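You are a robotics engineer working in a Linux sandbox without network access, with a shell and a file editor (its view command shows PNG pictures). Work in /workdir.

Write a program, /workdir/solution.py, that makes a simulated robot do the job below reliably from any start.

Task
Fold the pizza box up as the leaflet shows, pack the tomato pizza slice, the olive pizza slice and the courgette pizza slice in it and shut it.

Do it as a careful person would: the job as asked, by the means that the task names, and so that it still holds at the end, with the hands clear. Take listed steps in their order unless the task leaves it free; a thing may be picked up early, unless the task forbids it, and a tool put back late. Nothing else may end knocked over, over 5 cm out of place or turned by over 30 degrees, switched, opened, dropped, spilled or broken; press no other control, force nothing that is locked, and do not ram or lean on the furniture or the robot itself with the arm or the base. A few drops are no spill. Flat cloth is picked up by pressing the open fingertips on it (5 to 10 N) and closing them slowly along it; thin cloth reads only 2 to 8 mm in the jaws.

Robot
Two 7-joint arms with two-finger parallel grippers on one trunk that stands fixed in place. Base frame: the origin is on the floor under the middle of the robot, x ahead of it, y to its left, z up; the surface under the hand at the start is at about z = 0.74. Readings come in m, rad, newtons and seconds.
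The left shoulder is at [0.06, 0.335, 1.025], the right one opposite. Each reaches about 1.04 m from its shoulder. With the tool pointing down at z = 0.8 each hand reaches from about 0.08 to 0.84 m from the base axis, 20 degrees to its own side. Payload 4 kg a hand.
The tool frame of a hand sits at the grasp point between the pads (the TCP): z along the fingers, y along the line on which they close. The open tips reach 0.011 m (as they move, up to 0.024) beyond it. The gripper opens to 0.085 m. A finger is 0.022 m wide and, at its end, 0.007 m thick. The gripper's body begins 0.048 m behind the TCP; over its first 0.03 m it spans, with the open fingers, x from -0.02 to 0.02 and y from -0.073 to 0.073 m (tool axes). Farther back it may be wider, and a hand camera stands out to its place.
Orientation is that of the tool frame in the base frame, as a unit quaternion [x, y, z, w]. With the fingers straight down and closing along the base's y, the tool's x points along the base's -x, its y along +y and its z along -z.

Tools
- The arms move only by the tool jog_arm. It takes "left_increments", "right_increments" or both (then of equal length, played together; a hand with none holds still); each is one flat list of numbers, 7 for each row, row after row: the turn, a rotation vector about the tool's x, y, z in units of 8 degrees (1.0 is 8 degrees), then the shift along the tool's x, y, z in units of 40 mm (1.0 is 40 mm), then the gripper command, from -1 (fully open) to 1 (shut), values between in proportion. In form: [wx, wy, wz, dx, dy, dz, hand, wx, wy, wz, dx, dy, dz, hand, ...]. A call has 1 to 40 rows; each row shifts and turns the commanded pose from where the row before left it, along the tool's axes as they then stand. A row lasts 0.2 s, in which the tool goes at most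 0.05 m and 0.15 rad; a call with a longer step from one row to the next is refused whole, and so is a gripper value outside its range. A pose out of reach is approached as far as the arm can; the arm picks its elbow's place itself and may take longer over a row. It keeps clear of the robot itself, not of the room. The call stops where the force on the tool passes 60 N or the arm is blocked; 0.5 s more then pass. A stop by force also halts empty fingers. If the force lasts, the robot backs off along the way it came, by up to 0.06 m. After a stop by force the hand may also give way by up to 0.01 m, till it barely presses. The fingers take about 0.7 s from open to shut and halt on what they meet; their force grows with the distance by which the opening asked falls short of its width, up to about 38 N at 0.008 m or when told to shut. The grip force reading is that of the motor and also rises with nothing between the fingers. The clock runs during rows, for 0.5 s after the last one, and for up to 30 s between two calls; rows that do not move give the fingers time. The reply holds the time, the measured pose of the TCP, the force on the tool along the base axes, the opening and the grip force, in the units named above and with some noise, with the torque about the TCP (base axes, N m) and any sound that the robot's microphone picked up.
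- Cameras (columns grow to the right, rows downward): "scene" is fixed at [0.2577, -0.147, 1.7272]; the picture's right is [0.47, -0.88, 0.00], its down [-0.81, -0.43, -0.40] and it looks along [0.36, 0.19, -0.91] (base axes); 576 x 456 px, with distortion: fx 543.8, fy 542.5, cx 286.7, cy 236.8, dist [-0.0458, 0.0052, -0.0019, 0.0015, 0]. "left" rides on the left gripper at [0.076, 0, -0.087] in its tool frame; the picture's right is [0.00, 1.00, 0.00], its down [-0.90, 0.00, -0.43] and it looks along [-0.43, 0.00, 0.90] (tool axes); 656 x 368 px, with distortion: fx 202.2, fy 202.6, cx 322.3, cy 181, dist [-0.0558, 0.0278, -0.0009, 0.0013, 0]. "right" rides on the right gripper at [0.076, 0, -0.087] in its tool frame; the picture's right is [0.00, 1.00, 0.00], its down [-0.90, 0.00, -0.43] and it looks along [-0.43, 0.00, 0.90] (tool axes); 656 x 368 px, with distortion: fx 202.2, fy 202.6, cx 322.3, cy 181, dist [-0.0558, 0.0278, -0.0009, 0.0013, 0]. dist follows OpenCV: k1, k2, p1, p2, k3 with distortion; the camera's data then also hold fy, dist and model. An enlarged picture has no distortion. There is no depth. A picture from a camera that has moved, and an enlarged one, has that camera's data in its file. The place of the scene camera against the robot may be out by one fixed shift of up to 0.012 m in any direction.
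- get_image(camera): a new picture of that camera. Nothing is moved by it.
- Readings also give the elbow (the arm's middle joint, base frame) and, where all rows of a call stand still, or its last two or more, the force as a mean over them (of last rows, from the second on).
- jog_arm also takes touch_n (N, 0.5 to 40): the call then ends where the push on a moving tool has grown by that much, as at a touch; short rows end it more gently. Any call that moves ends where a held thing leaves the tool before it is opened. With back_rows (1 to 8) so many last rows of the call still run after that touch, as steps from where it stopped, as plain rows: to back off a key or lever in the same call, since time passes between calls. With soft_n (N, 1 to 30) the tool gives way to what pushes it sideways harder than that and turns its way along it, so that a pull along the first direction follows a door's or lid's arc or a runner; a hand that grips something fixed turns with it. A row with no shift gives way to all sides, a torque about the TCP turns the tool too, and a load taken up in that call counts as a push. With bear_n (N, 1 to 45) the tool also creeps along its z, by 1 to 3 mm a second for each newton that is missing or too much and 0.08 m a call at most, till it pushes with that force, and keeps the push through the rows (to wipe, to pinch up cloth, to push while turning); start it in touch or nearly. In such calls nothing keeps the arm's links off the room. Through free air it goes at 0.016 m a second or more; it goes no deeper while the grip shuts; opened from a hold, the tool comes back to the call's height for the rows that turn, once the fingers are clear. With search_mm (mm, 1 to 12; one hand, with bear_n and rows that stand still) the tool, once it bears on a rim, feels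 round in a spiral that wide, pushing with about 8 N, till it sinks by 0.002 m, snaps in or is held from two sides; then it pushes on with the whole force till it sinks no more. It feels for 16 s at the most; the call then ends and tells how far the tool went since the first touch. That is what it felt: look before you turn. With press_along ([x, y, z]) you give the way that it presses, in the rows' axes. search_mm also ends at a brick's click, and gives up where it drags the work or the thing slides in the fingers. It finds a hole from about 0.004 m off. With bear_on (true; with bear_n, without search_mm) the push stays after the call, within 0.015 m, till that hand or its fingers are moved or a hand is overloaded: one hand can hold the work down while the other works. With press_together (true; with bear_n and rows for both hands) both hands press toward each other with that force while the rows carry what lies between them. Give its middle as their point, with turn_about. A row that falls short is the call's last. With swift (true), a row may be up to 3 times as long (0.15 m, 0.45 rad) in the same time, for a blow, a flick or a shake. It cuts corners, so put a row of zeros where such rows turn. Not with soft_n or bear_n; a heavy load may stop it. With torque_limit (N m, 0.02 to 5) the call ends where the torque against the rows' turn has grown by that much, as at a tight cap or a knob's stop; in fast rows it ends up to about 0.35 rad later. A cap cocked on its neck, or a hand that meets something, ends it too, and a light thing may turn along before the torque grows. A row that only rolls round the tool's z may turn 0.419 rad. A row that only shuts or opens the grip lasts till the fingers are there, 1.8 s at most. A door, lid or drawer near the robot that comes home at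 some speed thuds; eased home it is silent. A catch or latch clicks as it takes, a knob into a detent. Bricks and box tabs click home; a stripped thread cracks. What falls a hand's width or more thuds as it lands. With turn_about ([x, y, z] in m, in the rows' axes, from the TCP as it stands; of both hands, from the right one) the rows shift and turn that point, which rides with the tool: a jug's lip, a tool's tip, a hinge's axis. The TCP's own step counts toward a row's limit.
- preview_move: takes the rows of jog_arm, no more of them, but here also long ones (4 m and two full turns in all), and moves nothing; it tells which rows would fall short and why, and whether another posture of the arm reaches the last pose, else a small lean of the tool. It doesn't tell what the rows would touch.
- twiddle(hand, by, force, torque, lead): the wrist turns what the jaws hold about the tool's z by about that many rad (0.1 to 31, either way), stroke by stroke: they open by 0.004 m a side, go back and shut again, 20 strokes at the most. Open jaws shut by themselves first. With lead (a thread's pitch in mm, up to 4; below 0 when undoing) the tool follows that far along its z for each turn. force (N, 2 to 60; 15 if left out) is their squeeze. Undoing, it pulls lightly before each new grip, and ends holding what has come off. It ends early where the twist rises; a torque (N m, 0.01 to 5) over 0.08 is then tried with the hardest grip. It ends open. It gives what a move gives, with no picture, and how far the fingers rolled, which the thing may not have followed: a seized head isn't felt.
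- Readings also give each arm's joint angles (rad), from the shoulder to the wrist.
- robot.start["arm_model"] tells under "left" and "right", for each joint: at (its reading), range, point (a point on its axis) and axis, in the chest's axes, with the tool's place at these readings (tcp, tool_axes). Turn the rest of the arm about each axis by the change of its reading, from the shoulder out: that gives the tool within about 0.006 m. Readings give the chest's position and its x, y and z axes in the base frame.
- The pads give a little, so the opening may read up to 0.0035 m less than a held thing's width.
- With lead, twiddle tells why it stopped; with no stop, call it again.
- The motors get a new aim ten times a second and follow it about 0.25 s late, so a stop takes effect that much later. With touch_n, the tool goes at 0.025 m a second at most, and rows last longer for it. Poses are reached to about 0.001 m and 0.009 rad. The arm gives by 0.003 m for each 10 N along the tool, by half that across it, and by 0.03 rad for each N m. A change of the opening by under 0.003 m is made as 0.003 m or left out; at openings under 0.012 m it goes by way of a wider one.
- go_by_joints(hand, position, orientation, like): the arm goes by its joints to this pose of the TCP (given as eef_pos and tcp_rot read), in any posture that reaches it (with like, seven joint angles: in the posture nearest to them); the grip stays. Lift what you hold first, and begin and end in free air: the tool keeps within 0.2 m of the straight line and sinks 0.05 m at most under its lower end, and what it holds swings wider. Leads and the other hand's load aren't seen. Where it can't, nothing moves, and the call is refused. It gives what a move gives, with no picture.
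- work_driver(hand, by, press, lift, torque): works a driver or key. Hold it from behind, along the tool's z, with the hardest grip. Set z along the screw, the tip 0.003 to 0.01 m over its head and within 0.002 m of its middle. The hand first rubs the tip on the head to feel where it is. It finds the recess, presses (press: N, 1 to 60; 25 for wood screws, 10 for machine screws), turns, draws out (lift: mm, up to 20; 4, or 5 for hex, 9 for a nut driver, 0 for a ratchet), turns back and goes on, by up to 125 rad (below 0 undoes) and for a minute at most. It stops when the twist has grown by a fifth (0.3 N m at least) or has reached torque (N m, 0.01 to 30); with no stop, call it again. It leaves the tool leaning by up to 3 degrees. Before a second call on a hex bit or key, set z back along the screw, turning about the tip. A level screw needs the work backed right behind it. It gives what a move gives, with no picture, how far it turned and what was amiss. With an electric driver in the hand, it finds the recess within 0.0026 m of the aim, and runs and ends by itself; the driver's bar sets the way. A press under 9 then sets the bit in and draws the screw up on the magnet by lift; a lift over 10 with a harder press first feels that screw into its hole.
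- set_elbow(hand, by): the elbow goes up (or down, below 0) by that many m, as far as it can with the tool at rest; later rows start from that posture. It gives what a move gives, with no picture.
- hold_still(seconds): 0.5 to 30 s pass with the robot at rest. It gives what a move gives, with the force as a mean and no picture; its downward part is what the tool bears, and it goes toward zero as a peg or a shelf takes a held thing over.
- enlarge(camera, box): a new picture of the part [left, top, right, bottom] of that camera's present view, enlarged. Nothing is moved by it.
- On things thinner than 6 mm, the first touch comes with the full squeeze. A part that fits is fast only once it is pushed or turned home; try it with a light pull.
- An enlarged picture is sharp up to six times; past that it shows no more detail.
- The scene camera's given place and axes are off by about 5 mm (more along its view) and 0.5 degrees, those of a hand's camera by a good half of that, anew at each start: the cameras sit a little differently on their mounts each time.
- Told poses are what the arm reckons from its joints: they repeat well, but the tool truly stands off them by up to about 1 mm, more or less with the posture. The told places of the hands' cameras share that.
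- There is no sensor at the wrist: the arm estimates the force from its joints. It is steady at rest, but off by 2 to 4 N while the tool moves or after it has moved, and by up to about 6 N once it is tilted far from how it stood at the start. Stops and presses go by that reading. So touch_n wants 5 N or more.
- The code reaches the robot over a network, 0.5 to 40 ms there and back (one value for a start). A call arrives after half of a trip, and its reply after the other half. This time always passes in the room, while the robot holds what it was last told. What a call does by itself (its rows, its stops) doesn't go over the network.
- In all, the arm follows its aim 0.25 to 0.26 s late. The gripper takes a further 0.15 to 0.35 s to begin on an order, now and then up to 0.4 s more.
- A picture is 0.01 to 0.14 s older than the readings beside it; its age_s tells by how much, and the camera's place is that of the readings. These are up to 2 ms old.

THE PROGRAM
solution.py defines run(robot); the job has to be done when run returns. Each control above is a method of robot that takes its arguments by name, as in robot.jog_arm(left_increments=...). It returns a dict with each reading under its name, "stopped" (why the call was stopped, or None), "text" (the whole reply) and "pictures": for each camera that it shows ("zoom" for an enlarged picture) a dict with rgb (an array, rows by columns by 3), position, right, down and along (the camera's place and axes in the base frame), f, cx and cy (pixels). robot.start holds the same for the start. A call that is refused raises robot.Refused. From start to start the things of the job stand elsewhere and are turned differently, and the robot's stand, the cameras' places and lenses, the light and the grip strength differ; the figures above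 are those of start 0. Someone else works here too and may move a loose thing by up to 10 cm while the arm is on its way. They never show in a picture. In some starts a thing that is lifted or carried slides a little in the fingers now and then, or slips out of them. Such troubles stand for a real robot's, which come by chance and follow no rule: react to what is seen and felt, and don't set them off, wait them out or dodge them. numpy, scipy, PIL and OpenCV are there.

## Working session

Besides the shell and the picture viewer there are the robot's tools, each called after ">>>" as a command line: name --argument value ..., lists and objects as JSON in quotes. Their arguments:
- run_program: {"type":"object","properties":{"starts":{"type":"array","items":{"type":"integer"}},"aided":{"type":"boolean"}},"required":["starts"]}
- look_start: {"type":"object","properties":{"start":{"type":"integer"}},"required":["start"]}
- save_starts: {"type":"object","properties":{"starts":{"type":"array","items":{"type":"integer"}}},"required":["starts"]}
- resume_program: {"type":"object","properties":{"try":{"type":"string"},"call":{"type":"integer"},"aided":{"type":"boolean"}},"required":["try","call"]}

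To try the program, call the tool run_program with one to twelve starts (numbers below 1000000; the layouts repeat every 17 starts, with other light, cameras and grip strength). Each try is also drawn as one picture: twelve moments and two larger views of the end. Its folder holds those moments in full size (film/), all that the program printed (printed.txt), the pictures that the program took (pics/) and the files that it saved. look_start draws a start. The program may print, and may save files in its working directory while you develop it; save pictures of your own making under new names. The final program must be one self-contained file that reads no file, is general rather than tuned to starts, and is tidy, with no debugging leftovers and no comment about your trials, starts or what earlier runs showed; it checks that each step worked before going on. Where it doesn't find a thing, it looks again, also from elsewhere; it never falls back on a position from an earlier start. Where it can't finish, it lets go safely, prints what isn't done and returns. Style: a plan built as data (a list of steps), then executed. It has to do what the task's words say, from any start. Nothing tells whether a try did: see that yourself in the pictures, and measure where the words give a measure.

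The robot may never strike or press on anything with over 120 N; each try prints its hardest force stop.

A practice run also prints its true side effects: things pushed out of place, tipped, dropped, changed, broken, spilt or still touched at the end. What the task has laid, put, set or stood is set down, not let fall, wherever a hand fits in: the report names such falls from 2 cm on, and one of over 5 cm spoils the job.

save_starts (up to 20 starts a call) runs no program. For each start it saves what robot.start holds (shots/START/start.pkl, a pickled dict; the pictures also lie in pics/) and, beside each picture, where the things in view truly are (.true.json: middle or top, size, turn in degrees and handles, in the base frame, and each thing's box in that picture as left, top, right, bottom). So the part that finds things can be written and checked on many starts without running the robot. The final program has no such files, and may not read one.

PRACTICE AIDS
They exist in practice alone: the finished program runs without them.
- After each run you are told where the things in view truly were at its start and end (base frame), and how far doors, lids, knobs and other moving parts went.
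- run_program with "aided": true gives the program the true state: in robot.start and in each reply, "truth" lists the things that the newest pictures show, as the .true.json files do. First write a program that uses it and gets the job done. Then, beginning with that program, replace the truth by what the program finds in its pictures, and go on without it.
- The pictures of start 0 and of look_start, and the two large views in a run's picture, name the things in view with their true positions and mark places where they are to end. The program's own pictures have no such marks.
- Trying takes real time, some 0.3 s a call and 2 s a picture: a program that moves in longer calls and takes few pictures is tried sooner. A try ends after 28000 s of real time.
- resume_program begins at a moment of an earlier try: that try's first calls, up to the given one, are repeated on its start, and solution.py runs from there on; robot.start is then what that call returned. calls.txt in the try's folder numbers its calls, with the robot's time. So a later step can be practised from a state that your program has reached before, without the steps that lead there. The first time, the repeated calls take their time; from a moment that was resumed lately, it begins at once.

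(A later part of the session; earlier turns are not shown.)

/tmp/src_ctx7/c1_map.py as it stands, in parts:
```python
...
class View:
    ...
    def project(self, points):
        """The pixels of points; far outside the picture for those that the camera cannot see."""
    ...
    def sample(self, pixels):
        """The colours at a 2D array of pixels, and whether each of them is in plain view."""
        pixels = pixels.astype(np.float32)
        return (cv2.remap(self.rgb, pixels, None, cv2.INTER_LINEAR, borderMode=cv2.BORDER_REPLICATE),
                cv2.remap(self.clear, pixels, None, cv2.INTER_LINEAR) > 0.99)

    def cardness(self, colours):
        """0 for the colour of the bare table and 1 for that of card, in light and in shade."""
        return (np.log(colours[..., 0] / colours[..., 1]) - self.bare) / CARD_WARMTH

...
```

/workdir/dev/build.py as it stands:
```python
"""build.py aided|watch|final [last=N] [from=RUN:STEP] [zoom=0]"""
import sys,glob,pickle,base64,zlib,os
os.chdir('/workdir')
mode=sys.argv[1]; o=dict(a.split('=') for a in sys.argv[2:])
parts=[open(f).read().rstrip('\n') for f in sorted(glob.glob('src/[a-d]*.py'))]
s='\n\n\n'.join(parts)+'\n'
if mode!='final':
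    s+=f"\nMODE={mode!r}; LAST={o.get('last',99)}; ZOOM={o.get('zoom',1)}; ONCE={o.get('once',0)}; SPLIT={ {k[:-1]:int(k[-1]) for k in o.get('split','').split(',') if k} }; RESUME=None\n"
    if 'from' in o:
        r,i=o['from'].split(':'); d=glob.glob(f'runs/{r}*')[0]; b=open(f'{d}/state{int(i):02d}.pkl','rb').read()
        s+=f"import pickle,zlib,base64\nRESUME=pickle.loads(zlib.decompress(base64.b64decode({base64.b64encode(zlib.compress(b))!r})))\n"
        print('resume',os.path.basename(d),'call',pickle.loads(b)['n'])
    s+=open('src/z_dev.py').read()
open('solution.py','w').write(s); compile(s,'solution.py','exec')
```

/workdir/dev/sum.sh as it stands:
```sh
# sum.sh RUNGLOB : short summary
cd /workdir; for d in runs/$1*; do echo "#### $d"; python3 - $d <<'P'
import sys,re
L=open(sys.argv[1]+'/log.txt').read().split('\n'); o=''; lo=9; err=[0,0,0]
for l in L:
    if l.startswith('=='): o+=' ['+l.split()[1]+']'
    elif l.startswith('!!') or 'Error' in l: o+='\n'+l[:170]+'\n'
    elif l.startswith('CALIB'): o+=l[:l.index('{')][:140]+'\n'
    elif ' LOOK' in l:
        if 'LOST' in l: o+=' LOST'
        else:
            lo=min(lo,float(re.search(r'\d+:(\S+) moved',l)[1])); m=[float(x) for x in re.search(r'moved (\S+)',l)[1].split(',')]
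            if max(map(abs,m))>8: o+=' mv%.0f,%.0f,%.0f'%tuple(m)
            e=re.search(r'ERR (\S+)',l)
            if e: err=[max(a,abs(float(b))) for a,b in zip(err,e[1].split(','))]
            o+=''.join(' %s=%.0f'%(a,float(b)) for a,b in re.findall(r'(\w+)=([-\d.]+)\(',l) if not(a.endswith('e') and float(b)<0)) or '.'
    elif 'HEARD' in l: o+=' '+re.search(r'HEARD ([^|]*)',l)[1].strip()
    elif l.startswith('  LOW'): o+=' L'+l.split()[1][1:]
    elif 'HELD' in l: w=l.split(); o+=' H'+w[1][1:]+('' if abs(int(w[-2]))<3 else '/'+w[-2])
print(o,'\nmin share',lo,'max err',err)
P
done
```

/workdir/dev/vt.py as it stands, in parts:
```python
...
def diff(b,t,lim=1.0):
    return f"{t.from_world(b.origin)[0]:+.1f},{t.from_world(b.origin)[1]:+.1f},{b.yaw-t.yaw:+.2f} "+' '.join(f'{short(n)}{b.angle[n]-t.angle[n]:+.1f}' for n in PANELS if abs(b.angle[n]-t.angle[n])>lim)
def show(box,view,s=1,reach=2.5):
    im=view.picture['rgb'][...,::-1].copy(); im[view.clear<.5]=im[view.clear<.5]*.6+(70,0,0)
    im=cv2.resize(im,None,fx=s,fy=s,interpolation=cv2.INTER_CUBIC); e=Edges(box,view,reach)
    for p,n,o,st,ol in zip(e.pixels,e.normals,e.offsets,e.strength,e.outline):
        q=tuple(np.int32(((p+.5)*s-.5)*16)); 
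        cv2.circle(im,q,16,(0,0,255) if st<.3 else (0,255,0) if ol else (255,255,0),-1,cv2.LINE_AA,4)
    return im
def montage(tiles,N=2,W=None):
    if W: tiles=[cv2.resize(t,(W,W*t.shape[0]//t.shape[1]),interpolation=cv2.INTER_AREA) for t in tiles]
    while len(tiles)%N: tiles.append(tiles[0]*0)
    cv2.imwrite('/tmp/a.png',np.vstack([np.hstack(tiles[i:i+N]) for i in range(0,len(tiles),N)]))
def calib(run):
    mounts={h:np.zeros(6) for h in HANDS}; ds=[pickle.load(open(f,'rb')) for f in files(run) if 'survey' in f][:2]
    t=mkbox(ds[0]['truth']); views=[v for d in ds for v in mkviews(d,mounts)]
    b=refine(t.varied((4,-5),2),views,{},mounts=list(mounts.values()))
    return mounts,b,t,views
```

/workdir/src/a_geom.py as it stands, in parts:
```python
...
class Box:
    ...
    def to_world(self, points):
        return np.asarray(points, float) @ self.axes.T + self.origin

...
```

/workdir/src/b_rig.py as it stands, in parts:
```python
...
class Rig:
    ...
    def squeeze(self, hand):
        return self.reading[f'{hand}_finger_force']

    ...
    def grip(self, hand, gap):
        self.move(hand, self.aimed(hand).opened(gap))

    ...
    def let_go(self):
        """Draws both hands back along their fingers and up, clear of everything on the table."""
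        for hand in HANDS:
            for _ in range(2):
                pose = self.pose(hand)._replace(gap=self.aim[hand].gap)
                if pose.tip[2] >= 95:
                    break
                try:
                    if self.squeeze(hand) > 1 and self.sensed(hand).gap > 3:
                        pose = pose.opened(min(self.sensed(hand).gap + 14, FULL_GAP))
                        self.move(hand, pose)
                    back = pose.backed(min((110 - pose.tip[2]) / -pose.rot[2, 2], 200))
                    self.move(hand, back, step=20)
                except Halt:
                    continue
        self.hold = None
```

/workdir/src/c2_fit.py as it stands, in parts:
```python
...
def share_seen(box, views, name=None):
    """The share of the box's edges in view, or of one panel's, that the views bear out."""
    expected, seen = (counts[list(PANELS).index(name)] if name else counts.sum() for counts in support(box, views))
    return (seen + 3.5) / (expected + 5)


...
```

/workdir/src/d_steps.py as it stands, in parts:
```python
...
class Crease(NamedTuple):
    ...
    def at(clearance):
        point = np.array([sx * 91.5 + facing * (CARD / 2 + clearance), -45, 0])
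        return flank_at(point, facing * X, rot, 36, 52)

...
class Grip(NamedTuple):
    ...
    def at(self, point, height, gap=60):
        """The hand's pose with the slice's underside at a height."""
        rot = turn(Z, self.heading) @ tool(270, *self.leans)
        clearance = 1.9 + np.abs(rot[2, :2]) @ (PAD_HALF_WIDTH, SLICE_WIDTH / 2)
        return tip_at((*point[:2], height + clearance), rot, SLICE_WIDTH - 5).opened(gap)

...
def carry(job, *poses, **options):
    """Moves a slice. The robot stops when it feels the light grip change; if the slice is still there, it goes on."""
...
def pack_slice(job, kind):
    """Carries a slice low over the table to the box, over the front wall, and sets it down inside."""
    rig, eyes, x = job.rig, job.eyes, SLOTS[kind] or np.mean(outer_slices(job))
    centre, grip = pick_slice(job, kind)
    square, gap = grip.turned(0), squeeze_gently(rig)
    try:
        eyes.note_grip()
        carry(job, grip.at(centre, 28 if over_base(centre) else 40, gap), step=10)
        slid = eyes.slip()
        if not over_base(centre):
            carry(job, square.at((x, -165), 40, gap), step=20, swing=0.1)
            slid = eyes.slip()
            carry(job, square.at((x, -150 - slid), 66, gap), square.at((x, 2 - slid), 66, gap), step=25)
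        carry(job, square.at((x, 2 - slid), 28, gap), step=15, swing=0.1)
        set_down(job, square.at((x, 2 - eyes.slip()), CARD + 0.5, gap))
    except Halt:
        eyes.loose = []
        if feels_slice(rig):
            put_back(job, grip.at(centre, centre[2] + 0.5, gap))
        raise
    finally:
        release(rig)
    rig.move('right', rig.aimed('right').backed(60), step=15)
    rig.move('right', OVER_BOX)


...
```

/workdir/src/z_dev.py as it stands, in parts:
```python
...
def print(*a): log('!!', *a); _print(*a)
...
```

```bash
cd /workdir; python3 - <<'E'
p='src/d_steps.py'; s=open(p).read()
s=s.replace("""            carry(job, square.at((x, -165), 40, gap), step=20, swing=0.1)
""","""            clear_of_box = [grip.at((centre[0], -165), 40, gap)] if centre[1] > -165 else []
            carry(job, *clear_of_box, square.at((x, -165), 40, gap), step=20, swing=0.1)
""")
open(p,'w').write(s)
p='src/b_rig.py'; s=open(p).read()
s=s.replace("if self.squeeze(hand) > 1 and","if self.squeeze(hand) > 0.6 and")
open(p,'w').write(s)
E
python3 dev/mock.py 2 9 | tail -2; python3 dev/build.py watch
```

```text
   39 (10, 0) 0.3s   33 (10, 0) 0.3s   32 (10, 0) 0.3s2 243 calls 
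   61 (10, 0) 0.3s   55 (10, 0) 0.3s   55 (10, 0) 0.2s9 249 calls 
```

>>> run_program --starts '[21,23,24,25,27,45]' --aided true

```text
start 21: the program ran to its end; ended at 718 s after 368 calls; force stops 0; side effects: none; picture: runs/063_start21/film.png
truly, at the start (base frame, m): pizza box middle [0.591, 0.157, 0.741], turned -9.0 degrees; tomato pizza slice middle [0.511, -0.263, 0.762], turned -49.0 degrees; pizza box inside top [0.591, 0.159, 0.743], turned -9.0 degrees; olive pizza slice middle [0.572, -0.216, 0.762], turned -55.0 degrees; courgette pizza slice middle [0.634, -0.168, 0.762], turned -56.0 degrees; pizza box left side middle [0.475, 0.176, 0.741], turned to 0.0 degrees (shut 90.0, open 0.0); pizza box left back ear middle [0.492, 0.281, 0.741], turned to 0.0 degrees (shut 90.0, open 0.0); pizza box back wall middle [0.608, 0.263, 0.741], turned to -0.0 degrees (shut 90.0, open 0.0); pizza box left front ear middle [0.458, 0.069, 0.741], turned to -0.0 degrees (shut 90.0, open 0.0); pizza box left lid wing middle [0.519, 0.384, 0.741], turned to 0.0 degrees (shut 90.0, open 0.0); pizza box front wall middle [0.574, 0.051, 0.741], turned to -0.0 degrees (shut 90.0, open 0.0); pizza box lid middle [0.624, 0.364, 0.741], turned to 0.0 degrees (shut 90.0, open 0.0); pizza box wall top middle [0.569, 0.023, 0.741], turned to -0.0 degrees (shut 90.0, open 0.0); pizza box right side middle [0.706, 0.139, 0.741], turned to 0.0 degrees (shut 90.0, open 0.0); pizza box right back ear middle [0.723, 0.244, 0.741], turned to 0.0 degrees (shut 90.0, open 0.0); pizza box inner wall middle [0.565, -0.005, 0.741], turned to -0.0 degrees (shut 90.0, open 0.0)
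truly, at the end (base frame, m): pizza box wall top middle [0.523, 0.062, 0.792], turned to 93.0 degrees (shut 90.0, open 0.0); pizza box back wall middle [0.517, 0.223, 0.767], turned to 87.5 degrees (shut 90.0, open 0.0); pizza box lid middle [0.52, 0.147, 0.792], turned to 92.7 degrees (shut 90.0, open 0.0); pizza box front wall middle [0.523, 0.058, 0.767], turned to 89.5 degrees (shut 90.0, open 0.0); pizza box inner wall middle [0.523, 0.066, 0.767], turned to 86.2 degrees (shut 90.0, open 0.0); pizza box lid flap middle [0.523, 0.07, 0.771], turned to 87.0 degrees (shut 90.0, open 0.0); pizza box right lid wing middle [0.606, 0.147, 0.773], turned to 93.2 degrees (shut 90.0, open 0.0); pizza box left lid wing middle [0.434, 0.141, 0.773], turned to 92.7 degrees (shut 90.0, open 0.0); pizza box left side middle [0.429, 0.137, 0.767], turned to 91.4 degrees (shut 90.0, open 0.0); pizza box right side middle [0.611, 0.143, 0.767], turned to 91.2 degrees (shut 90.0, open 0.0); pizza board middle [0.572, -0.216, 0.746], turned -53.0 degrees; box leaflet middle [0.886, 0.095, 0.873], turned -93.0 degrees
truly, parts that move: pizza box left side turns from 90 (shut) to 0 (open) degrees: 0 at the start, 0 to 159.3 on the way, 91.4 at the end; pizza box left back ear turns from 90 (shut) to 0 (open) degrees: 0 at the start, -73.3 to 172 on the way, 89.5 at the end; pizza box back wall turns from 90 (shut) to 0 (open) degrees: -0 at the start, -0.2 to 90.5 on the way, 87.5 at the end; pizza box left front ear turns from 90 (shut) to 0 (open) degrees: -0 at the start, -73.3 to 169.7 on the way, 89.6 at the end; pizza box left lid wing turns from 90 (shut) to 0 (open) degrees: 0 at the start, 0 to 157.3 on the way, 92.7 at the end; pizza box front wall turns from 90 (shut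) to 0 (open) degrees: -0 at the start, -0.1 to 90.7 on the way, 89.5 at the end; pizza box lid turns from 90 (shut) to 0 (open) degrees: 0 at the start, -0.3 to 92.7 on the way, 92.7 at the end; pizza box wall top turns from 90 (shut) to 0 (open) degrees: -0 at the start, -0 to 94.7 on the way, 93 at the end

start 23: the program ran to its end; ended at 119 s after 67 calls; force stops 0; side effects: none; picture: runs/063_start23/film.png
truly, at the start (base frame, m): pizza box middle [0.602, 0.168, 0.741], turned 11.0 degrees; tomato pizza slice middle [0.692, -0.204, 0.762], turned 63.0 degrees; pizza box inside top [0.602, 0.17, 0.743], turned 11.0 degrees; olive pizza slice middle [0.625, -0.165, 0.762], turned 57.0 degrees; courgette pizza slice middle [0.557, -0.125, 0.762], turned 56.0 degrees; pizza board middle [0.625, -0.165, 0.746], turned 60.0 degrees; pizza box left side middle [0.487, 0.145, 0.741], turned to 0.0 degrees (shut 90.0, open 0.0); pizza box left back ear middle [0.467, 0.25, 0.741], turned to 0.0 degrees (shut 90.0, open 0.0); pizza box left front ear middle [0.509, 0.04, 0.741], turned to -0.0 degrees (shut 90.0, open 0.0); pizza box back wall middle [0.581, 0.274, 0.741], turned to -0.0 degrees (shut 90.0, open 0.0); pizza box front wall middle [0.623, 0.063, 0.741], turned to -0.0 degrees (shut 90.0, open 0.0); pizza box left lid wing middle [0.456, 0.356, 0.741], turned to 0.0 degrees (shut 90.0, open 0.0); pizza box wall top middle [0.629, 0.035, 0.741], turned to -0.0 degrees (shut 90.0, open 0.0); pizza box inner wall middle [0.635, 0.007, 0.741], turned to -0.0 degrees (shut 90.0, open 0.0); pizza box lid middle [0.561, 0.374, 0.741], turned to 0.0 degrees (shut 90.0, open 0.0); pizza box right side middle [0.717, 0.191,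 0.741], turned to 0.0 degrees (shut 90.0, open 0.0)
truly, at the end (base frame, m): pizza box middle [0.602, 0.168, 0.741], turned 11.0 degrees; tomato pizza slice middle [0.692, -0.204, 0.762], turned 63.0 degrees; pizza box inside top [0.602, 0.17, 0.743], turned 11.0 degrees; olive pizza slice middle [0.625, -0.165, 0.762], turned 57.0 degrees; courgette pizza slice middle [0.557, -0.125, 0.762], turned 56.0 degrees; pizza box front wall middle [0.623, 0.063, 0.741], turned to -0.0 degrees (shut 90.0, open 0.0); pizza box wall top middle [0.629, 0.035, 0.741], turned to -0.0 degrees (shut 90.0, open 0.0); pizza box inner wall middle [0.635, 0.007, 0.741], turned to -0.0 degrees (shut 90.0, open 0.0); pizza box left front ear middle [0.509, 0.04, 0.741], turned to -0.0 degrees (shut 90.0, open 0.0); pizza box left side middle [0.487, 0.145, 0.741], turned to 0.0 degrees (shut 90.0, open 0.0); pizza box right front ear middle [0.738, 0.086, 0.741], turned to -0.0 degrees (shut 90.0, open 0.0); pizza box right side middle [0.717, 0.191, 0.741], turned to 0.0 degrees (shut 90.0, open 0.0); pizza board middle [0.625, -0.165, 0.746], turned 60.0 degrees; pizza box back wall middle [0.581, 0.274, 0.741], turned to -0.0 degrees (shut 90.0, open 0.0); pizza box left back ear middle [0.467, 0.25, 0.741], turned to 0.0 degrees (shut 90.0, open 0.0); pizza box lid middle [0.561, 0.374, 0.741], turned to 0.0 degrees (shut 90.0, open 0.0)
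truly, parts that move: pizza box left side turns from 90 (shut) to 0 (open) degrees: 0 at the start, 0 to 0 on the way, 0 at the end; pizza box left back ear turns from 90 (shut) to 0 (open) degrees: 0 at the start, 0 to 0 on the way, 0 at the end; pizza box left front ear turns from 90 (shut) to 0 (open) degrees: -0 at the start, -0 to -0 on the way, -0 at the end; pizza box back wall turns from 90 (shut) to 0 (open) degrees: -0 at the start, -0 to -0 on the way, -0 at the end; pizza box front wall turns from 90 (shut) to 0 (open) degrees: -0 at the start, -0 to -0 on the way, -0 at the end; pizza box left lid wing turns from 90 (shut) to 0 (open) degrees: 0 at the start, 0 to 0 on the way, 0 at the end; pizza box wall top turns from 90 (shut) to 0 (open) degrees: -0 at the start, -0 to -0 on the way, -0 at the end; pizza box inner wall turns from 90 (shut) to 0 (open) degrees: -0 at the start, -0 to -0 on the way, -0 at the end
find the blank: the views of the blank do not agree
find the blank: the views of the blank do not agree
find the blank: the views of the blank do not agree
Not done: find the blank; slide the box within easy reach; fold the near side up; fold the far side up; fold the far back ear in; fold the near back ear in; fold the near front ear in; fold the far front ear in; set the near side upright; set the far side upright; crease the inner wall; fold the front wall up, roll the inner wall over and lock it; slide the box within easy reach; fold the near wing up; fold the far wing up; fold the flap up; lift the lid off the table; fold the back wall up; pack the tomato slice; pack the olive slice; make room for the third slice; pack the courgette slice; shut the lid

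start 24: the program ran to its end; ended at 702 s after 359 calls; force stops 0; side effects: none; picture: runs/063_start24/film.png
truly, at the start (base frame, m): pizza box middle [0.505, 0.241, 0.741], turned -1.0 degrees; tomato pizza slice middle [0.504, -0.109, 0.762], turned -121.0 degrees; pizza box inside top [0.505, 0.243, 0.743], turned -1.0 degrees; olive pizza slice middle [0.569, -0.153, 0.762], turned -127.0 degrees; courgette pizza slice middle [0.633, -0.197, 0.762], turned -128.0 degrees; pizza box back wall middle [0.506, 0.349, 0.741], turned to -0.0 degrees (shut 90.0, open 0.0); pizza box right back ear middle [0.623, 0.347, 0.741], turned to 0.0 degrees (shut 90.0, open 0.0); pizza box right side middle [0.622, 0.24, 0.741], turned to 0.0 degrees (shut 90.0, open 0.0); pizza box lid middle [0.508, 0.451, 0.741], turned to 0.0 degrees (shut 90.0, open 0.0); pizza box right lid wing middle [0.614, 0.453, 0.741], turned to 0.0 degrees (shut 90.0, open 0.0); pizza box left back ear middle [0.389, 0.349, 0.741], turned to 0.0 degrees (shut 90.0, open 0.0); pizza box front wall middle [0.504, 0.134, 0.741], turned to -0.0 degrees (shut 90.0, open 0.0); pizza box left side middle [0.388, 0.243, 0.741], turned to 0.0 degrees (shut 90.0, open 0.0); pizza box right front ear middle [0.621, 0.132, 0.741], turned to -0.0 degrees (shut 90.0, open 0.0); box leaflet middle [0.82, 0.27, 0.873], turned -85.0 degrees; pizza box wall top middle [0.504, 0.105, 0.741], turned to -0.0 degrees (shut 90.0, open 0.0)
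truly, at the end (base frame, m): pizza box wall top middle [0.518, 0.074, 0.792], turned to 93.0 degrees (shut 90.0, open 0.0); pizza box back wall middle [0.52, 0.235, 0.767], turned to 87.5 degrees (shut 90.0, open 0.0); pizza box lid middle [0.519, 0.16, 0.792], turned to 92.7 degrees (shut 90.0, open 0.0); pizza box front wall middle [0.518, 0.071, 0.767], turned to 89.5 degrees (shut 90.0, open 0.0); pizza box inner wall middle [0.518, 0.078, 0.767], turned to 86.2 degrees (shut 90.0, open 0.0); pizza box lid flap middle [0.518, 0.082, 0.771], turned to 86.9 degrees (shut 90.0, open 0.0); pizza board middle [0.569, -0.153, 0.746], turned -124.0 degrees; pizza box left lid wing middle [0.433, 0.157, 0.772], turned to 93.2 degrees (shut 90.0, open 0.0); pizza box right lid wing middle [0.605, 0.156, 0.772], turned to 92.0 degrees (shut 90.0, open 0.0); pizza box left side middle [0.428, 0.153, 0.767], turned to 90.9 degrees (shut 90.0, open 0.0); pizza box right side middle [0.61, 0.152, 0.767], turned to 90.4 degrees (shut 90.0, open 0.0); box leaflet middle [0.82, 0.27, 0.873], turned -85.0 degrees
truly, parts that move: pizza box back wall turns from 90 (shut) to 0 (open) degrees: -0 at the start, -0.2 to 90.5 on the way, 87.5 at the end; pizza box right back ear turns from 90 (shut) to 0 (open) degrees: 0 at the start, -70.3 to 172 on the way, 89.5 at the end; pizza box right side turns from 90 (shut) to 0 (open) degrees: 0 at the start, 0 to 158.3 on the way, 90.4 at the end; pizza box lid turns from 90 (shut) to 0 (open) degrees: 0 at the start, 0 to 92.7 on the way, 92.7 at the end; pizza box right lid wing turns from 90 (shut) to 0 (open) degrees: 0 at the start, 0 to 156.4 on the way, 92 at the end; pizza box left back ear turns from 90 (shut) to 0 (open)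 degrees: 0 at the start, -71.6 to 172 on the way, 89.5 at the end; pizza box front wall turns from 90 (shut) to 0 (open) degrees: -0 at the start, -0 to 90.7 on the way, 89.5 at the end; pizza box left side turns from 90 (shut) to 0 (open) degrees: 0 at the start, 0 to 158.7 on the way, 90.9 at the end

start 25: the program ran to its end; ended at 708 s after 361 calls; force stops 0; side effects: none; picture: runs/063_start25/film.png
truly, at the start (base frame, m): pizza box middle [0.538, 0.25, 0.741], turned -5.0 degrees; tomato pizza slice middle [0.646, -0.226, 0.762], turned 50.0 degrees; pizza box inside top [0.538, 0.252, 0.743], turned -5.0 degrees; olive pizza slice middle [0.589, -0.173, 0.762], turned 44.0 degrees; courgette pizza slice middle [0.532, -0.12, 0.762], turned 44.0 degrees; pizza box left side middle [0.421, 0.261, 0.741], turned to 0.0 degrees (shut 90.0, open 0.0); pizza board middle [0.589, -0.173, 0.746], turned 47.0 degrees; pizza box left back ear middle [0.431, 0.367, 0.741], turned to 0.0 degrees (shut 90.0, open 0.0); pizza box back wall middle [0.548, 0.357, 0.741], turned to -0.0 degrees (shut 90.0, open 0.0); pizza box left front ear middle [0.412, 0.154, 0.741], turned to -0.0 degrees (shut 90.0, open 0.0); pizza box front wall middle [0.528, 0.143, 0.741], turned to -0.0 degrees (shut 90.0, open 0.0); pizza box wall top middle [0.526, 0.115, 0.741], turned to -0.0 degrees (shut 90.0, open 0.0); pizza box right side middle [0.655, 0.239, 0.741], turned to 0.0 degrees (shut 90.0, open 0.0); pizza box inner wall middle [0.523, 0.086, 0.741], turned to -0.0 degrees (shut 90.0, open 0.0); pizza box left lid wing middle [0.451, 0.472, 0.741], turned to 0.0 degrees (shut 90.0, open 0.0); pizza box lid middle [0.557, 0.459, 0.741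], turned to 0.0 degrees (shut 90.0, open 0.0)
truly, at the end (base frame, m): pizza box middle [0.54, 0.151, 0.741], turned 0.0 degrees; pizza box wall top middle [0.54, 0.072, 0.793], turned to 90.0 degrees (shut 90.0, open 0.0); pizza box back wall middle [0.541, 0.233, 0.767], turned to 87.6 degrees (shut 90.0, open 0.0); pizza box lid middle [0.54, 0.158, 0.791], turned to 93.5 degrees (shut 90.0, open 0.0); pizza box front wall middle [0.54, 0.069, 0.767], turned to 89.4 degrees (shut 90.0, open 0.0); pizza box inner wall middle [0.54, 0.076, 0.767], turned to 89.2 degrees (shut 90.0, open 0.0); pizza box lid flap middle [0.54, 0.081, 0.768], turned to 86.2 degrees (shut 90.0, open 0.0); pizza box left lid wing middle [0.455, 0.155, 0.771], turned to 94.3 degrees (shut 90.0, open 0.0); pizza box right lid wing middle [0.626, 0.155, 0.771], turned to 93.8 degrees (shut 90.0, open 0.0); pizza board middle [0.589, -0.173, 0.746], turned 47.0 degrees; pizza box left side middle [0.449, 0.151, 0.767], turned to 91.0 degrees (shut 90.0, open 0.0); pizza box right side middle [0.631, 0.15, 0.767], turned to 90.9 degrees (shut 90.0, open 0.0); box leaflet middle [0.827, 0.259, 0.873], turned -89.0 degrees
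truly, parts that move: pizza box left side turns from 90 (shut) to 0 (open) degrees: 0 at the start, 0 to 158.4 on the way, 91 at the end; pizza box left back ear turns from 90 (shut) to 0 (open) degrees: 0 at the start, -70.6 to 172 on the way, 89.5 at the end; pizza box back wall turns from 90 (shut) to 0 (open) degrees: -0 at the start, -0.2 to 90.5 on the way, 87.6 at the end; pizza box left front ear turns from 90 (shut) to 0 (open) degrees: -0 at the start, -70.7 to 168.2 on the way, 89.6 at the end; pizza box front wall turns from 90 (shut) to 0 (open) degrees: -0 at the start, -0 to 90.7 on the way, 89.4 at the end; pizza box wall top turns from 90 (shut) to 0 (open) degrees: -0 at the start, -0 to 91.8 on the way, 90 at the end; pizza box right side turns from 90 (shut) to 0 (open) degrees: 0 at the start, 0 to 158 on the way, 90.9 at the end; pizza box inner wall turns from 90 (shut) to 0 (open) degrees: -0 at the start, -0 to 136.6 on the way, 89.2 at the end

start 27: the program ran to its end; ended at 725 s after 365 calls; force stops 0; side effects: none; picture: runs/063_start27/film.png
truly, at the start (base frame, m): pizza box middle [0.489, 0.09, 0.741], turned -1.0 degrees; tomato pizza slice middle [0.499, -0.333, 0.762], turned -82.0 degrees; pizza box inside top [0.489, 0.092, 0.743], turned -1.0 degrees; olive pizza slice middle [0.576, -0.326, 0.762], turned -88.0 degrees; courgette pizza slice middle [0.654, -0.32, 0.762], turned -89.0 degrees; pizza board middle [0.576, -0.326, 0.746], turned -85.0 degrees; pizza box right side middle [0.606, 0.087, 0.741], turned to 0.0 degrees (shut 90.0, open 0.0); pizza box front wall middle [0.487, -0.017, 0.741], turned to -0.0 degrees (shut 90.0, open 0.0); pizza box right front ear middle [0.604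, -0.02, 0.741], turned to -0.0 degrees (shut 90.0, open 0.0); pizza box wall top middle [0.486, -0.046, 0.741], turned to -0.0 degrees (shut 90.0, open 0.0); pizza box back wall middle [0.492, 0.197, 0.741], turned to -0.0 degrees (shut 90.0, open 0.0); box leaflet middle [0.798, 0.1, 0.873], turned -91.0 degrees; pizza box right back ear middle [0.609, 0.194, 0.741], turned to 0.0 degrees (shut 90.0, open 0.0); pizza box inner wall middle [0.485, -0.075, 0.741], turned to -0.0 degrees (shut 90.0, open 0.0); pizza box left side middle [0.372, 0.093, 0.741], turned to 0.0 degrees (shut 90.0, open 0.0); pizza box left front ear middle [0.37, -0.015, 0.741], turned to -0.0 degrees (shut 90.0, open 0.0)
truly, at the end (base frame, m): pizza box middle [0.502, 0.142, 0.741], turned 1.0 degrees; pizza box wall top middle [0.503, 0.064, 0.793], turned to 88.8 degrees (shut 90.0, open 0.0); pizza box back wall middle [0.501, 0.225, 0.767], turned to 87.5 degrees (shut 90.0, open 0.0); pizza box lid middle [0.502, 0.149, 0.793], turned to 92.3 degrees (shut 90.0, open 0.0); pizza box front wall middle [0.503, 0.06, 0.767], turned to 89.4 degrees (shut 90.0, open 0.0); pizza box lid flap middle [0.503, 0.072, 0.772], turned to 87.3 degrees (shut 90.0, open 0.0); pizza box inner wall middle [0.503, 0.068, 0.768], turned to 90.4 degrees (shut 90.0, open 0.0); pizza box right lid wing middle [0.588, 0.147, 0.773], turned to 91.9 degrees (shut 90.0, open 0.0); pizza box left lid wing middle [0.416, 0.145, 0.773], turned to 93.0 degrees (shut 90.0, open 0.0); pizza box right side middle [0.594, 0.144, 0.767], turned to 90.2 degrees (shut 90.0, open 0.0); pizza box left side middle [0.411, 0.141, 0.767], turned to 90.7 degrees (shut 90.0, open 0.0); pizza board middle [0.576, -0.326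, 0.746], turned -85.0 degrees; box leaflet middle [0.798, 0.1, 0.873], turned -91.0 degrees
truly, parts that move: pizza box right side turns from 90 (shut) to 0 (open) degrees: 0 at the start, 0 to 157.7 on the way, 90.2 at the end; pizza box front wall turns from 90 (shut) to 0 (open) degrees: -0 at the start, -0 to 90.7 on the way, 89.4 at the end; pizza box right front ear turns from 90 (shut) to 0 (open) degrees: -0 at the start, -68 to 164.8 on the way, 89.6 at the end; pizza box wall top turns from 90 (shut) to 0 (open) degrees: -0 at the start, -0.1 to 90.5 on the way, 88.8 at the end; pizza box back wall turns from 90 (shut) to 0 (open) degrees: -0 at the start, -0.3 to 90.5 on the way, 87.5 at the end; pizza box right back ear turns from 90 (shut) to 0 (open) degrees: 0 at the start, -68 to 172 on the way, 89.5 at the end; pizza box inner wall turns from 90 (shut) to 0 (open) degrees: -0 at the start, -0 to 134.5 on the way, 90.4 at the end; pizza box left side turns from 90 (shut) to 0 (open) degrees: 0 at the start, 0 to 157.9 on the way, 90.7 at the end

start 45: the program ran to its end; ended at 714 s after 370 calls; force stops 0; side effects: none; picture: runs/063_start45/film.png
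truly, at the start (base frame, m): pizza box middle [0.589, 0.226, 0.741], turned 0.0 degrees; tomato pizza slice middle [0.524, -0.095, 0.762], turned -154.0 degrees; pizza box inside top [0.589, 0.227, 0.743], turned 0.0 degrees; olive pizza slice middle [0.555, -0.167, 0.762], turned -160.0 degrees; courgette pizza slice middle [0.585, -0.239, 0.762], turned -160.0 degrees; pizza board middle [0.555, -0.167, 0.746], turned -157.0 degrees; pizza box left back ear middle [0.472, 0.332, 0.741], turned to 0.0 degrees (shut 90.0, open 0.0); pizza box back wall middle [0.589, 0.333, 0.741], turned to -0.0 degrees (shut 90.0, open 0.0); pizza box left side middle [0.472, 0.225, 0.741], turned to 0.0 degrees (shut 90.0, open 0.0); pizza box left lid wing middle [0.482, 0.438, 0.741], turned to 0.0 degrees (shut 90.0, open 0.0); pizza box lid middle [0.588, 0.435, 0.741], turned to 0.0 degrees (shut 90.0, open 0.0); pizza box left front ear middle [0.473, 0.118, 0.741], turned to -0.0 degrees (shut 90.0, open 0.0); pizza box right back ear middle [0.706, 0.333, 0.741], turned to 0.0 degrees (shut 90.0, open 0.0); pizza box front wall middle [0.59, 0.118, 0.741], turned to -0.0 degrees (shut 90.0, open 0.0); pizza box right side middle [0.706, 0.226, 0.741], turned to 0.0 degrees (shut 90.0, open 0.0); pizza box right lid wing middle [0.695, 0.439, 0.741], turned to 0.0 degrees (shut 90.0, open 0.0)
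truly, at the end (base frame, m): pizza box wall top middle [0.519, 0.07, 0.792], turned to 93.3 degrees (shut 90.0, open 0.0); pizza box back wall middle [0.515, 0.231, 0.767], turned to 87.6 degrees (shut 90.0, open 0.0); pizza box lid middle [0.517, 0.155, 0.791], turned to 93.5 degrees (shut 90.0, open 0.0); pizza box front wall middle [0.519, 0.067, 0.767], turned to 89.5 degrees (shut 90.0, open 0.0); pizza box inner wall middle [0.519, 0.074, 0.767], turned to 85.9 degrees (shut 90.0, open 0.0); pizza board middle [0.555, -0.167, 0.746], turned -157.0 degrees; pizza box right lid wing middle [0.603, 0.154, 0.771], turned to 91.8 degrees (shut 90.0, open 0.0); pizza box left lid wing middle [0.431, 0.151, 0.771], turned to 93.2 degrees (shut 90.0, open 0.0); pizza box right side middle [0.608, 0.15, 0.767], turned to 91.0 degrees (shut 90.0, open 0.0); pizza box left side middle [0.426, 0.146, 0.767], turned to 90.7 degrees (shut 90.0, open 0.0); box leaflet middle [0.877, 0.151, 0.873], turned -106.0 degrees
truly, parts that move: pizza box left back ear turns from 90 (shut) to 0 (open) degrees: 0 at the start, -74.4 to 172 on the way, 89.5 at the end; pizza box back wall turns from 90 (shut) to 0 (open) degrees: -0 at the start, -0.2 to 90.5 on the way, 87.6 at the end; pizza box left side turns from 90 (shut) to 0 (open) degrees: 0 at the start, 0 to 159.6 on the way, 90.7 at the end; pizza box left lid wing turns from 90 (shut) to 0 (open) degrees: 0 at the start, 0 to 158.3 on the way, 93.2 at the end; pizza box lid turns from 90 (shut) to 0 (open) degrees: 0 at the start, 0 to 93.5 on the way, 93.5 at the end; pizza box left front ear turns from 90 (shut) to 0 (open) degrees: -0 at the start, -74.4 to 169.8 on the way, 89.6 at the end; pizza box right back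 ear turns from 90 (shut) to 0 (open) degrees: 0 at the start, -68.3 to 172 on the way, 89.5 at the end; pizza box front wall turns from 90 (shut) to 0 (open) degrees: -0 at the start, -0 to 90.7 on the way, 89.5 at the end
```

```bash
cd /workdir; sh dev/sum.sh 063; cat runs/063_start23/log.txt | cut -c1-150 | head -40
```

```text
#### runs/063_start21
 [0]CALIB 590,157,740 -9.0 ERR -0.7,-0.5,+0.2  edge 396.0 best (array([524., 156., 740.]), 1, np.float64(77.80048438241141)) loose 3 
. [1]. mv12,1,-2... [2].. ns=94 [3] fs=92 [4] mv-7,-12,3 fbe=88 [5] mv8,-5,-2 nbe=88 [6].. nfe=89 [7] ffe=88 [8] ns=91 [9] fs=93 [10] iw=33 [11] click, click fw=90 wt=94 iw=86 [12].. [13].. nw=93 [14].. fag=93 [15] flp=53 [16].. l=14 [17] bw=41 l=19 [18] L.76 H.95 H.87 H.78. [19] L.77 H.97 H.91 H.85. [20]. [21] L.66 H.95 H.86 H.84. [22]. bw=88 l=93 flp=87 
min share 0.62 max err [1.7, 1.8, 0.9]
#### runs/063_start23
 [0]
!! find the blank: the views of the blank do not agree
 LOST LOST
!! find the blank: the views of the blank do not agree
 LOST LOST
!! find the blank: the views of the blank do not agree
 LOST LOST
!! Not done: find the blank; slide the box within easy reach; fold the near side up; fold the far side up; fold the far back ear in; fold the near back ear in; fold the n
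 
min share 9 max err [0, 0, 0]
#### runs/063_start24
 [0]CALIB 506,241,740 -0.6 ERR +1.0,-0.3,+0.4  edge 348.0 best (array([516., 204., 740.]), 1, np.float64(19.21244515124893)) loose 3 
. [1].. [2].. ns=93 [3] fs=93 [4] mv-8,-12,2 fbe=89 [5] nbe=88 [6].. nfe=89 [7] ffe=87 [8] ns=92 [9] fs=93 [10] iw=33 [11] click, click fw=90 wt=94 iw=86 [12]. mv-0,9,-1. [13].. nw=94 [14].. fag=91 [15] flp=52 [16].. l=14 [17] bw=42 l=17 [18] L.80 H.97 H.93 H.85. [19] L.79 H.98 H.90 H.87. [20]. [21] L.65 H.95 H.90 H.85. [22]. bw=88 l=93 flp=87 
min share 0.7 max err [3.1, 1.6, 1.0]
#### runs/063_start25
 [0]CALIB 539,250,740 -5.1 ERR +0.8,+0.1,+0.0  edge 348.0 best (array([536., 192., 740.]), 1, np.float64(55.404441836209486)) loose 3 
. [1]. mv-0,9,-1. [2].. ns=93 [3] fs=93 [4] fbe=88 [5] nbe=88 [6].. nfe=86 [7] ffe=88 [8] ns=91 [9] fs=91 [10] iw=34 [11] click, click fw=90 wt=94 iw=86 [12]. mv-2,9,-1. [13].. nw=94 [14].. fag=93 [15] flp=52 [16].. l=13 [17] bw=41 l=18 [18] L.82 H.91/3 H.80/3 H.83/3 H.80. [19] L.82 H.97 H.91 H.89. [20]. [21] L.70 H.93 H.81 H.79. [22]. bw=86 l=94 flp=87 
min share 0.65 max err [1.7, 2.5, 0.7]
#### runs/063_start27
 [0]CALIB 488,89,740 -1.4 ERR -0.6,-0.6,-0.4  edge 348.0 best (array([508., 164., 740.]), 1, np.float64(40.869332005349385)) loose 3 
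. [1]. mv-2,-10,-0... [2].. ns=95 [3] fs=92 [4] mv-8,-13,2 fbe=89 [5] nbe=89 [6].. nfe=88 [7] ffe=87 [8] ns=92 [9] fs=94 fs=91 [10] iw=33 [11] click, click fw=90 wt=94 iw=86 [12] [13].. nw=93 [14].. fag=91 [15] flp=54 [16].. l=14 [17] bw=43 l=18 [18] L.79 H.92 H.88 H.81. [19] L.76 H.97 H.85 H.83. [20]. [21] L.63 H.95 H.87 H.87. [22]. bw=87 l=93 flp=87 
min share 0.64 max err [2.1, 1.8, 0.7]
#### runs/063_start45
 [0]CALIB 590,225,740 0.3 ERR +0.6,-0.6,-0.1  edge 396.0 best (array([524., 204., 740.]), 1, np.float64(89.90778892032105)) loose 3 
. [1]. mv11,3,-0... [2].. ns=93 [3] fs=92 [4] fbe=87 [5] nbe=88 [6].. nfe=88 [7] ffe=88 [8] ns=91 [9] fs=92 [10] iw=33 [11] click, click fw=90 wt=94 iw=86 [12]. mv4,9,-0. [13].. nw=92 [14].. fag=94 [15] flp=52 [16].. l=15 [17] bw=43 l=18 [18] L.80 H.97 H.88 H.81. [19] L.81 H.97 H.90 H.86. [20]. [21] L.68 H.95 H.87 H.82 H.86. [22]. bw=88 l=93 flp=87 
min share 0.65 max err [2.7, 2.1, 1.0]
== 0 find the blank (call 0)
BLANK 612,172,740 9.0 ERR +10.4,+2.0,-2.3 
4 10s survey:1173 go_b L | @=602,168,11 tom=692,-204,762,63,0 oli=625,-165,762,57,0 cou=557,-125,762,56,0
5 14s survey:1174 go_b R | 
8 18s survey:1173 go_b L | 
9 23s survey:1174 go_b R | 
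!! find the blank: the views of the blank do not agree
12 30s run:1777 go_b L | 
13 32s run:1777 L | 
14 33s run:1777 go_b R | 
15 34s run:1777 R | 
17 LOOK LOST 2.4s 15:0.00 moved 0.0,0.0,0.0 ERR +10.4,+2.0,-2.3 
18 38s run:1777 go_b L | 
19 40s run:1777 go_b R | 
21 LOOK LOST 2.3s 15:0.00 moved 0.0,0.0,0.0 ERR +10.4,+2.0,-2.3 
BLANK 608,172,740 9.0 ERR +6.5,+2.8,-2.3 
25 45s survey:1173 go_b L | 
26 46s survey:1173 L | 
27 52s survey:1174 go_b R | 
28 53s survey:1174 R | 
31 58s survey:1173 go_b L | 
32 63s survey:1174 go_b R | 
!! find the blank: the views of the blank do not agree
35 70s run:1777 go_b L | 
36 71s run:1777 L | 
37 73s run:1777 go_b R | 
38 74s run:1777 R | 
40 LOOK LOST 2.3s 15:0.00 moved 0.0,0.0,0.0 ERR +6.5,+2.8,-2.3 
41 78s run:1777 go_b L | 
42 80s run:1777 go_b R | 
44 LOOK LOST 2.2s 15:0.00 moved 0.0,0.0,0.0 ERR +6.5,+2.8,-2.3 
BLANK 608,172,740 9.0 ERR +6.5,+2.8,-2.3 
48 84s survey:1173 go_b L | 
49 86s survey:1173 L | 
50 91s survey:1174 go_b R | 
51 93s survey:1174 R | 
54 97s survey:1173 go_b L | 
55 102s survey:1174 go_b R | 
!! find the blank: the views of the blank do not agree
58 109s run:1777 go_b L | 
```

View /workdir/runs/063_start23/film.png

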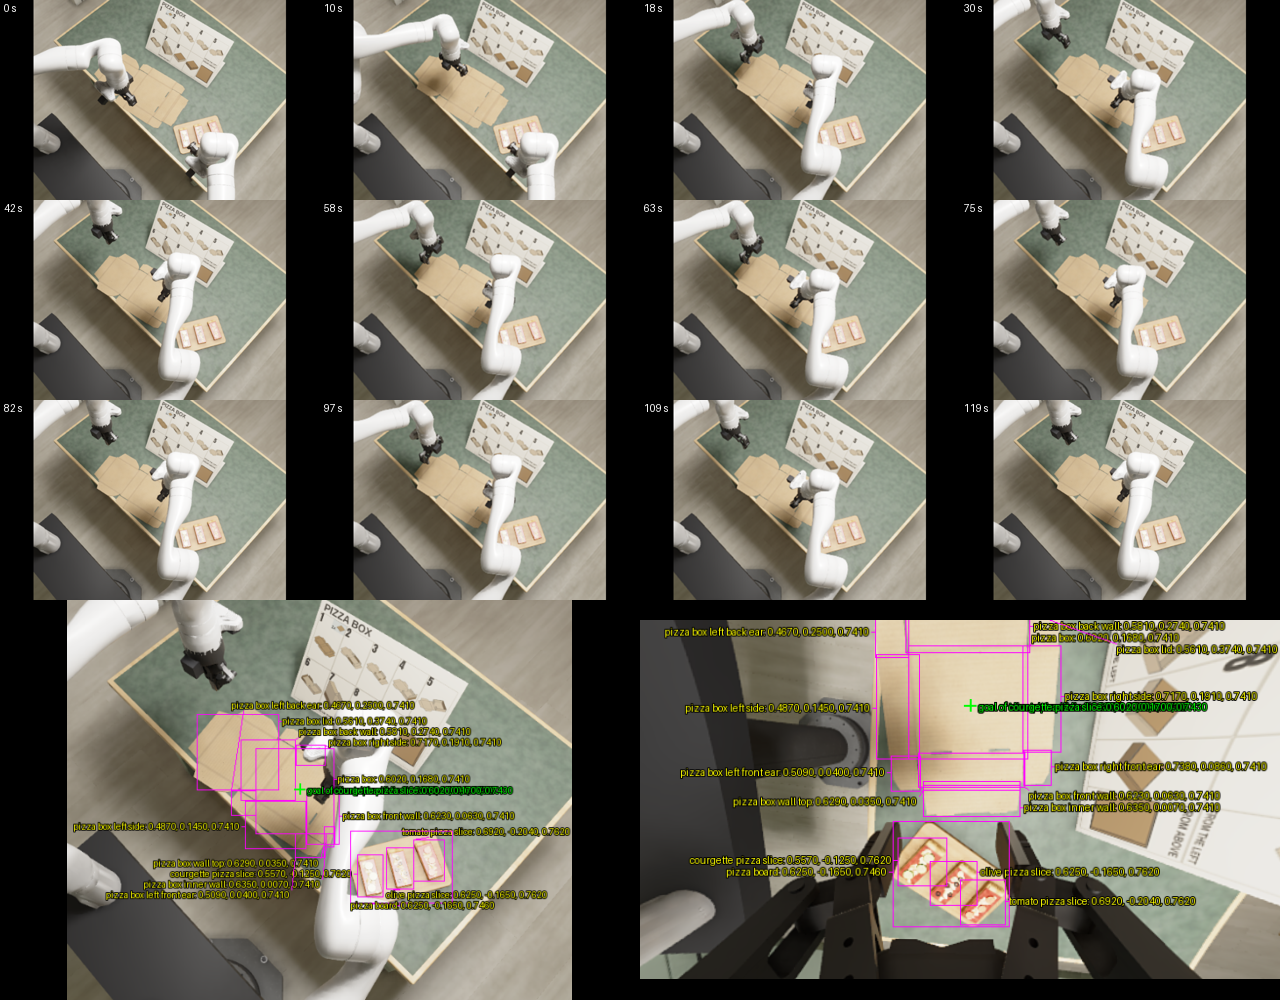

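```bash
cd /workdir; python3 - <<'E'
exec(open('/workdir/dev/vt.py').read())
mounts,b,t,views=calib('063_start23')
print(mounts,diff(b,t),[round(share_seen(b,[v]),2) for v in views],[round(v.bare,3) for v in views])
montage([show(b,v) for v in views])
for v in views:
    P=b.to_world(np.array([[(0,0,3),(0,200,3),(0,-110,3),(120,0,3),(170,0,0),(160,200,0),(0,-210,0),(0,350,0)]],float)); c,cl=v.sample(v.project(P))
    print([(tuple(int(x) for x in a),round(float(k),2)) for a,k,o in zip(c[0],v.cardness(c)[0],cl[0]) if o])
E
```

```text
{'left': array([ 0.4,  2.3, -1.6, -1. ,  0.3, -1. ]), 'right': array([ 3.9,  0.7,  5.1, -0.4, -0.5,  1.1])} +0.8,+0.3,+0.27  [np.float64(0.56), np.float64(0.69), np.float64(0.58), np.float64(0.6)] [np.float32(-0.03), np.float32(-0.027), np.float32(-0.049), np.float32(-0.024)]
[((237, 217, 188), 0.54), ((180, 150, 111), 1.01), ((230, 207, 173), 0.65), ((235, 219, 192), 0.49), ((160, 168, 148), -0.1), ((177, 181, 162), 0.03), ((135, 143, 123), -0.14)]
[((252, 227, 196), 0.62), ((186, 153, 116), 1.06), ((241, 210, 176), 0.77), ((158, 167, 148), -0.14), ((185, 188, 173), 0.05)]
[((249, 230, 198), 0.62), ((243, 220, 184), 0.71), ((245, 223, 188), 0.68), ((187, 191, 173), 0.13), ((91, 95, 78), 0.0)]
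[((236, 213, 184), 0.6), ((228, 203, 173), 0.66), ((237, 216, 191), 0.55), ((171, 176, 160), -0.02), ((172, 174, 159), 0.05)]
```

View /tmp/a.png

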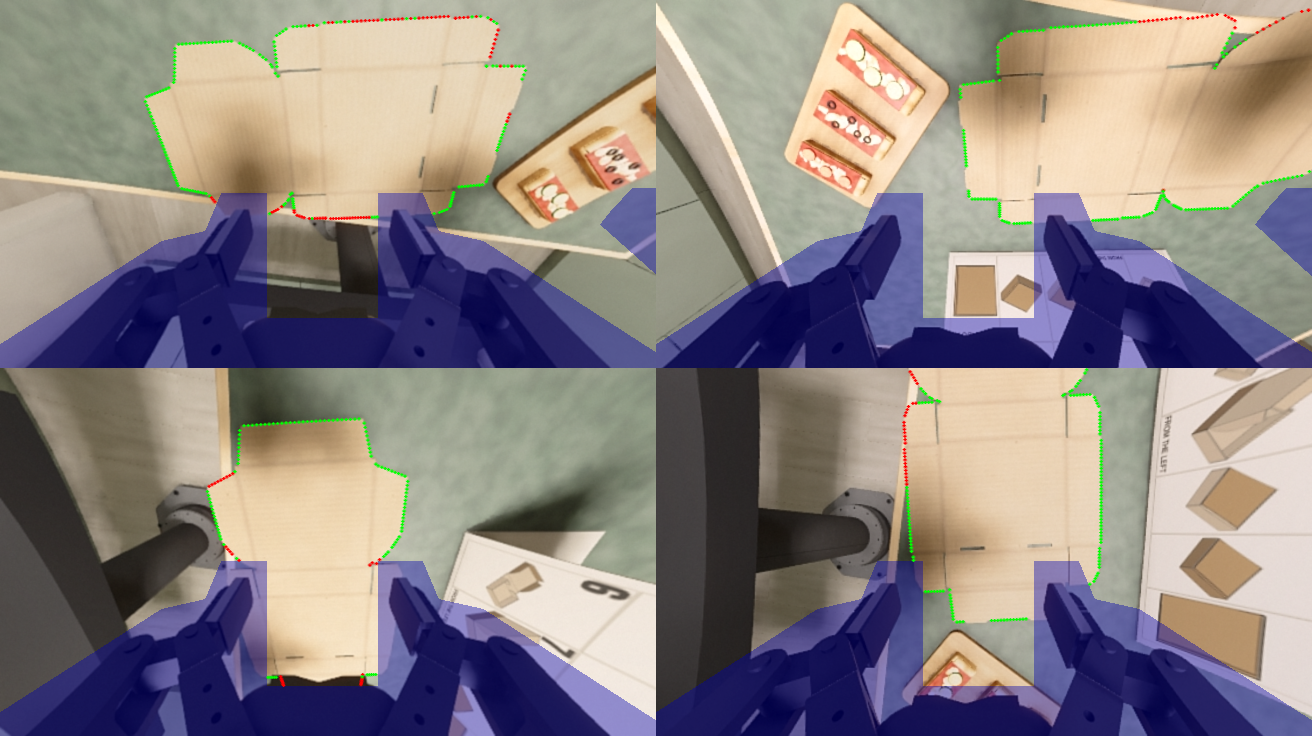

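>>> save_starts --starts '[1000,1001,1002,1003,1004,1005,1006,1007,1008,1009,1010,1011,1012,1013,1014,1015,1016,1017,1018,1019]'

```text
shots/1000: start.pkl, pics/000_scene.true.json, pics/000_right.true.json, pics/000_left.true.json
shots/1001: start.pkl, pics/000_scene.true.json, pics/000_right.true.json, pics/000_left.true.json
shots/1002: start.pkl, pics/000_scene.true.json, pics/000_right.true.json, pics/000_left.true.json
shots/1003: start.pkl, pics/000_scene.true.json, pics/000_right.true.json, pics/000_left.true.json
shots/1004: start.pkl, pics/000_scene.true.json, pics/000_right.true.json, pics/000_left.true.json
shots/1005: start.pkl, pics/000_scene.true.json, pics/000_right.true.json, pics/000_left.true.json
shots/1006: start.pkl, pics/000_scene.true.json, pics/000_right.true.json, pics/000_left.true.json
shots/1007: start.pkl, pics/000_scene.true.json, pics/000_right.true.json, pics/000_left.true.json
shots/1008: start.pkl, pics/000_scene.true.json, pics/000_right.true.json, pics/000_left.true.json
shots/1009: start.pkl, pics/000_scene.true.json, pics/000_right.true.json, pics/000_left.true.json
shots/1010: start.pkl, pics/000_scene.true.json, pics/000_right.true.json, pics/000_left.true.json
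shots/1011: start.pkl, pics/000_scene.true.json, pics/000_right.true.json, pics/000_left.true.json
shots/1012: start.pkl, pics/000_scene.true.json, pics/000_right.true.json, pics/000_left.true.json
shots/1013: start.pkl, pics/000_scene.true.json, pics/000_right.true.json, pics/000_left.true.json
shots/1014: start.pkl, pics/000_scene.true.json, pics/000_right.true.json, pics/000_left.true.json
shots/1015: start.pkl, pics/000_scene.true.json, pics/000_right.true.json, pics/000_left.true.json
shots/1016: start.pkl, pics/000_scene.true.json, pics/000_right.true.json, pics/000_left.true.json
shots/1017: start.pkl, pics/000_scene.true.json, pics/000_right.true.json, pics/000_left.true.json
shots/1018: start.pkl, pics/000_scene.true.json, pics/000_right.true.json, pics/000_left.true.json
shots/1019: start.pkl, pics/000_scene.true.json, pics/000_right.true.json, pics/000_left.true.json
```

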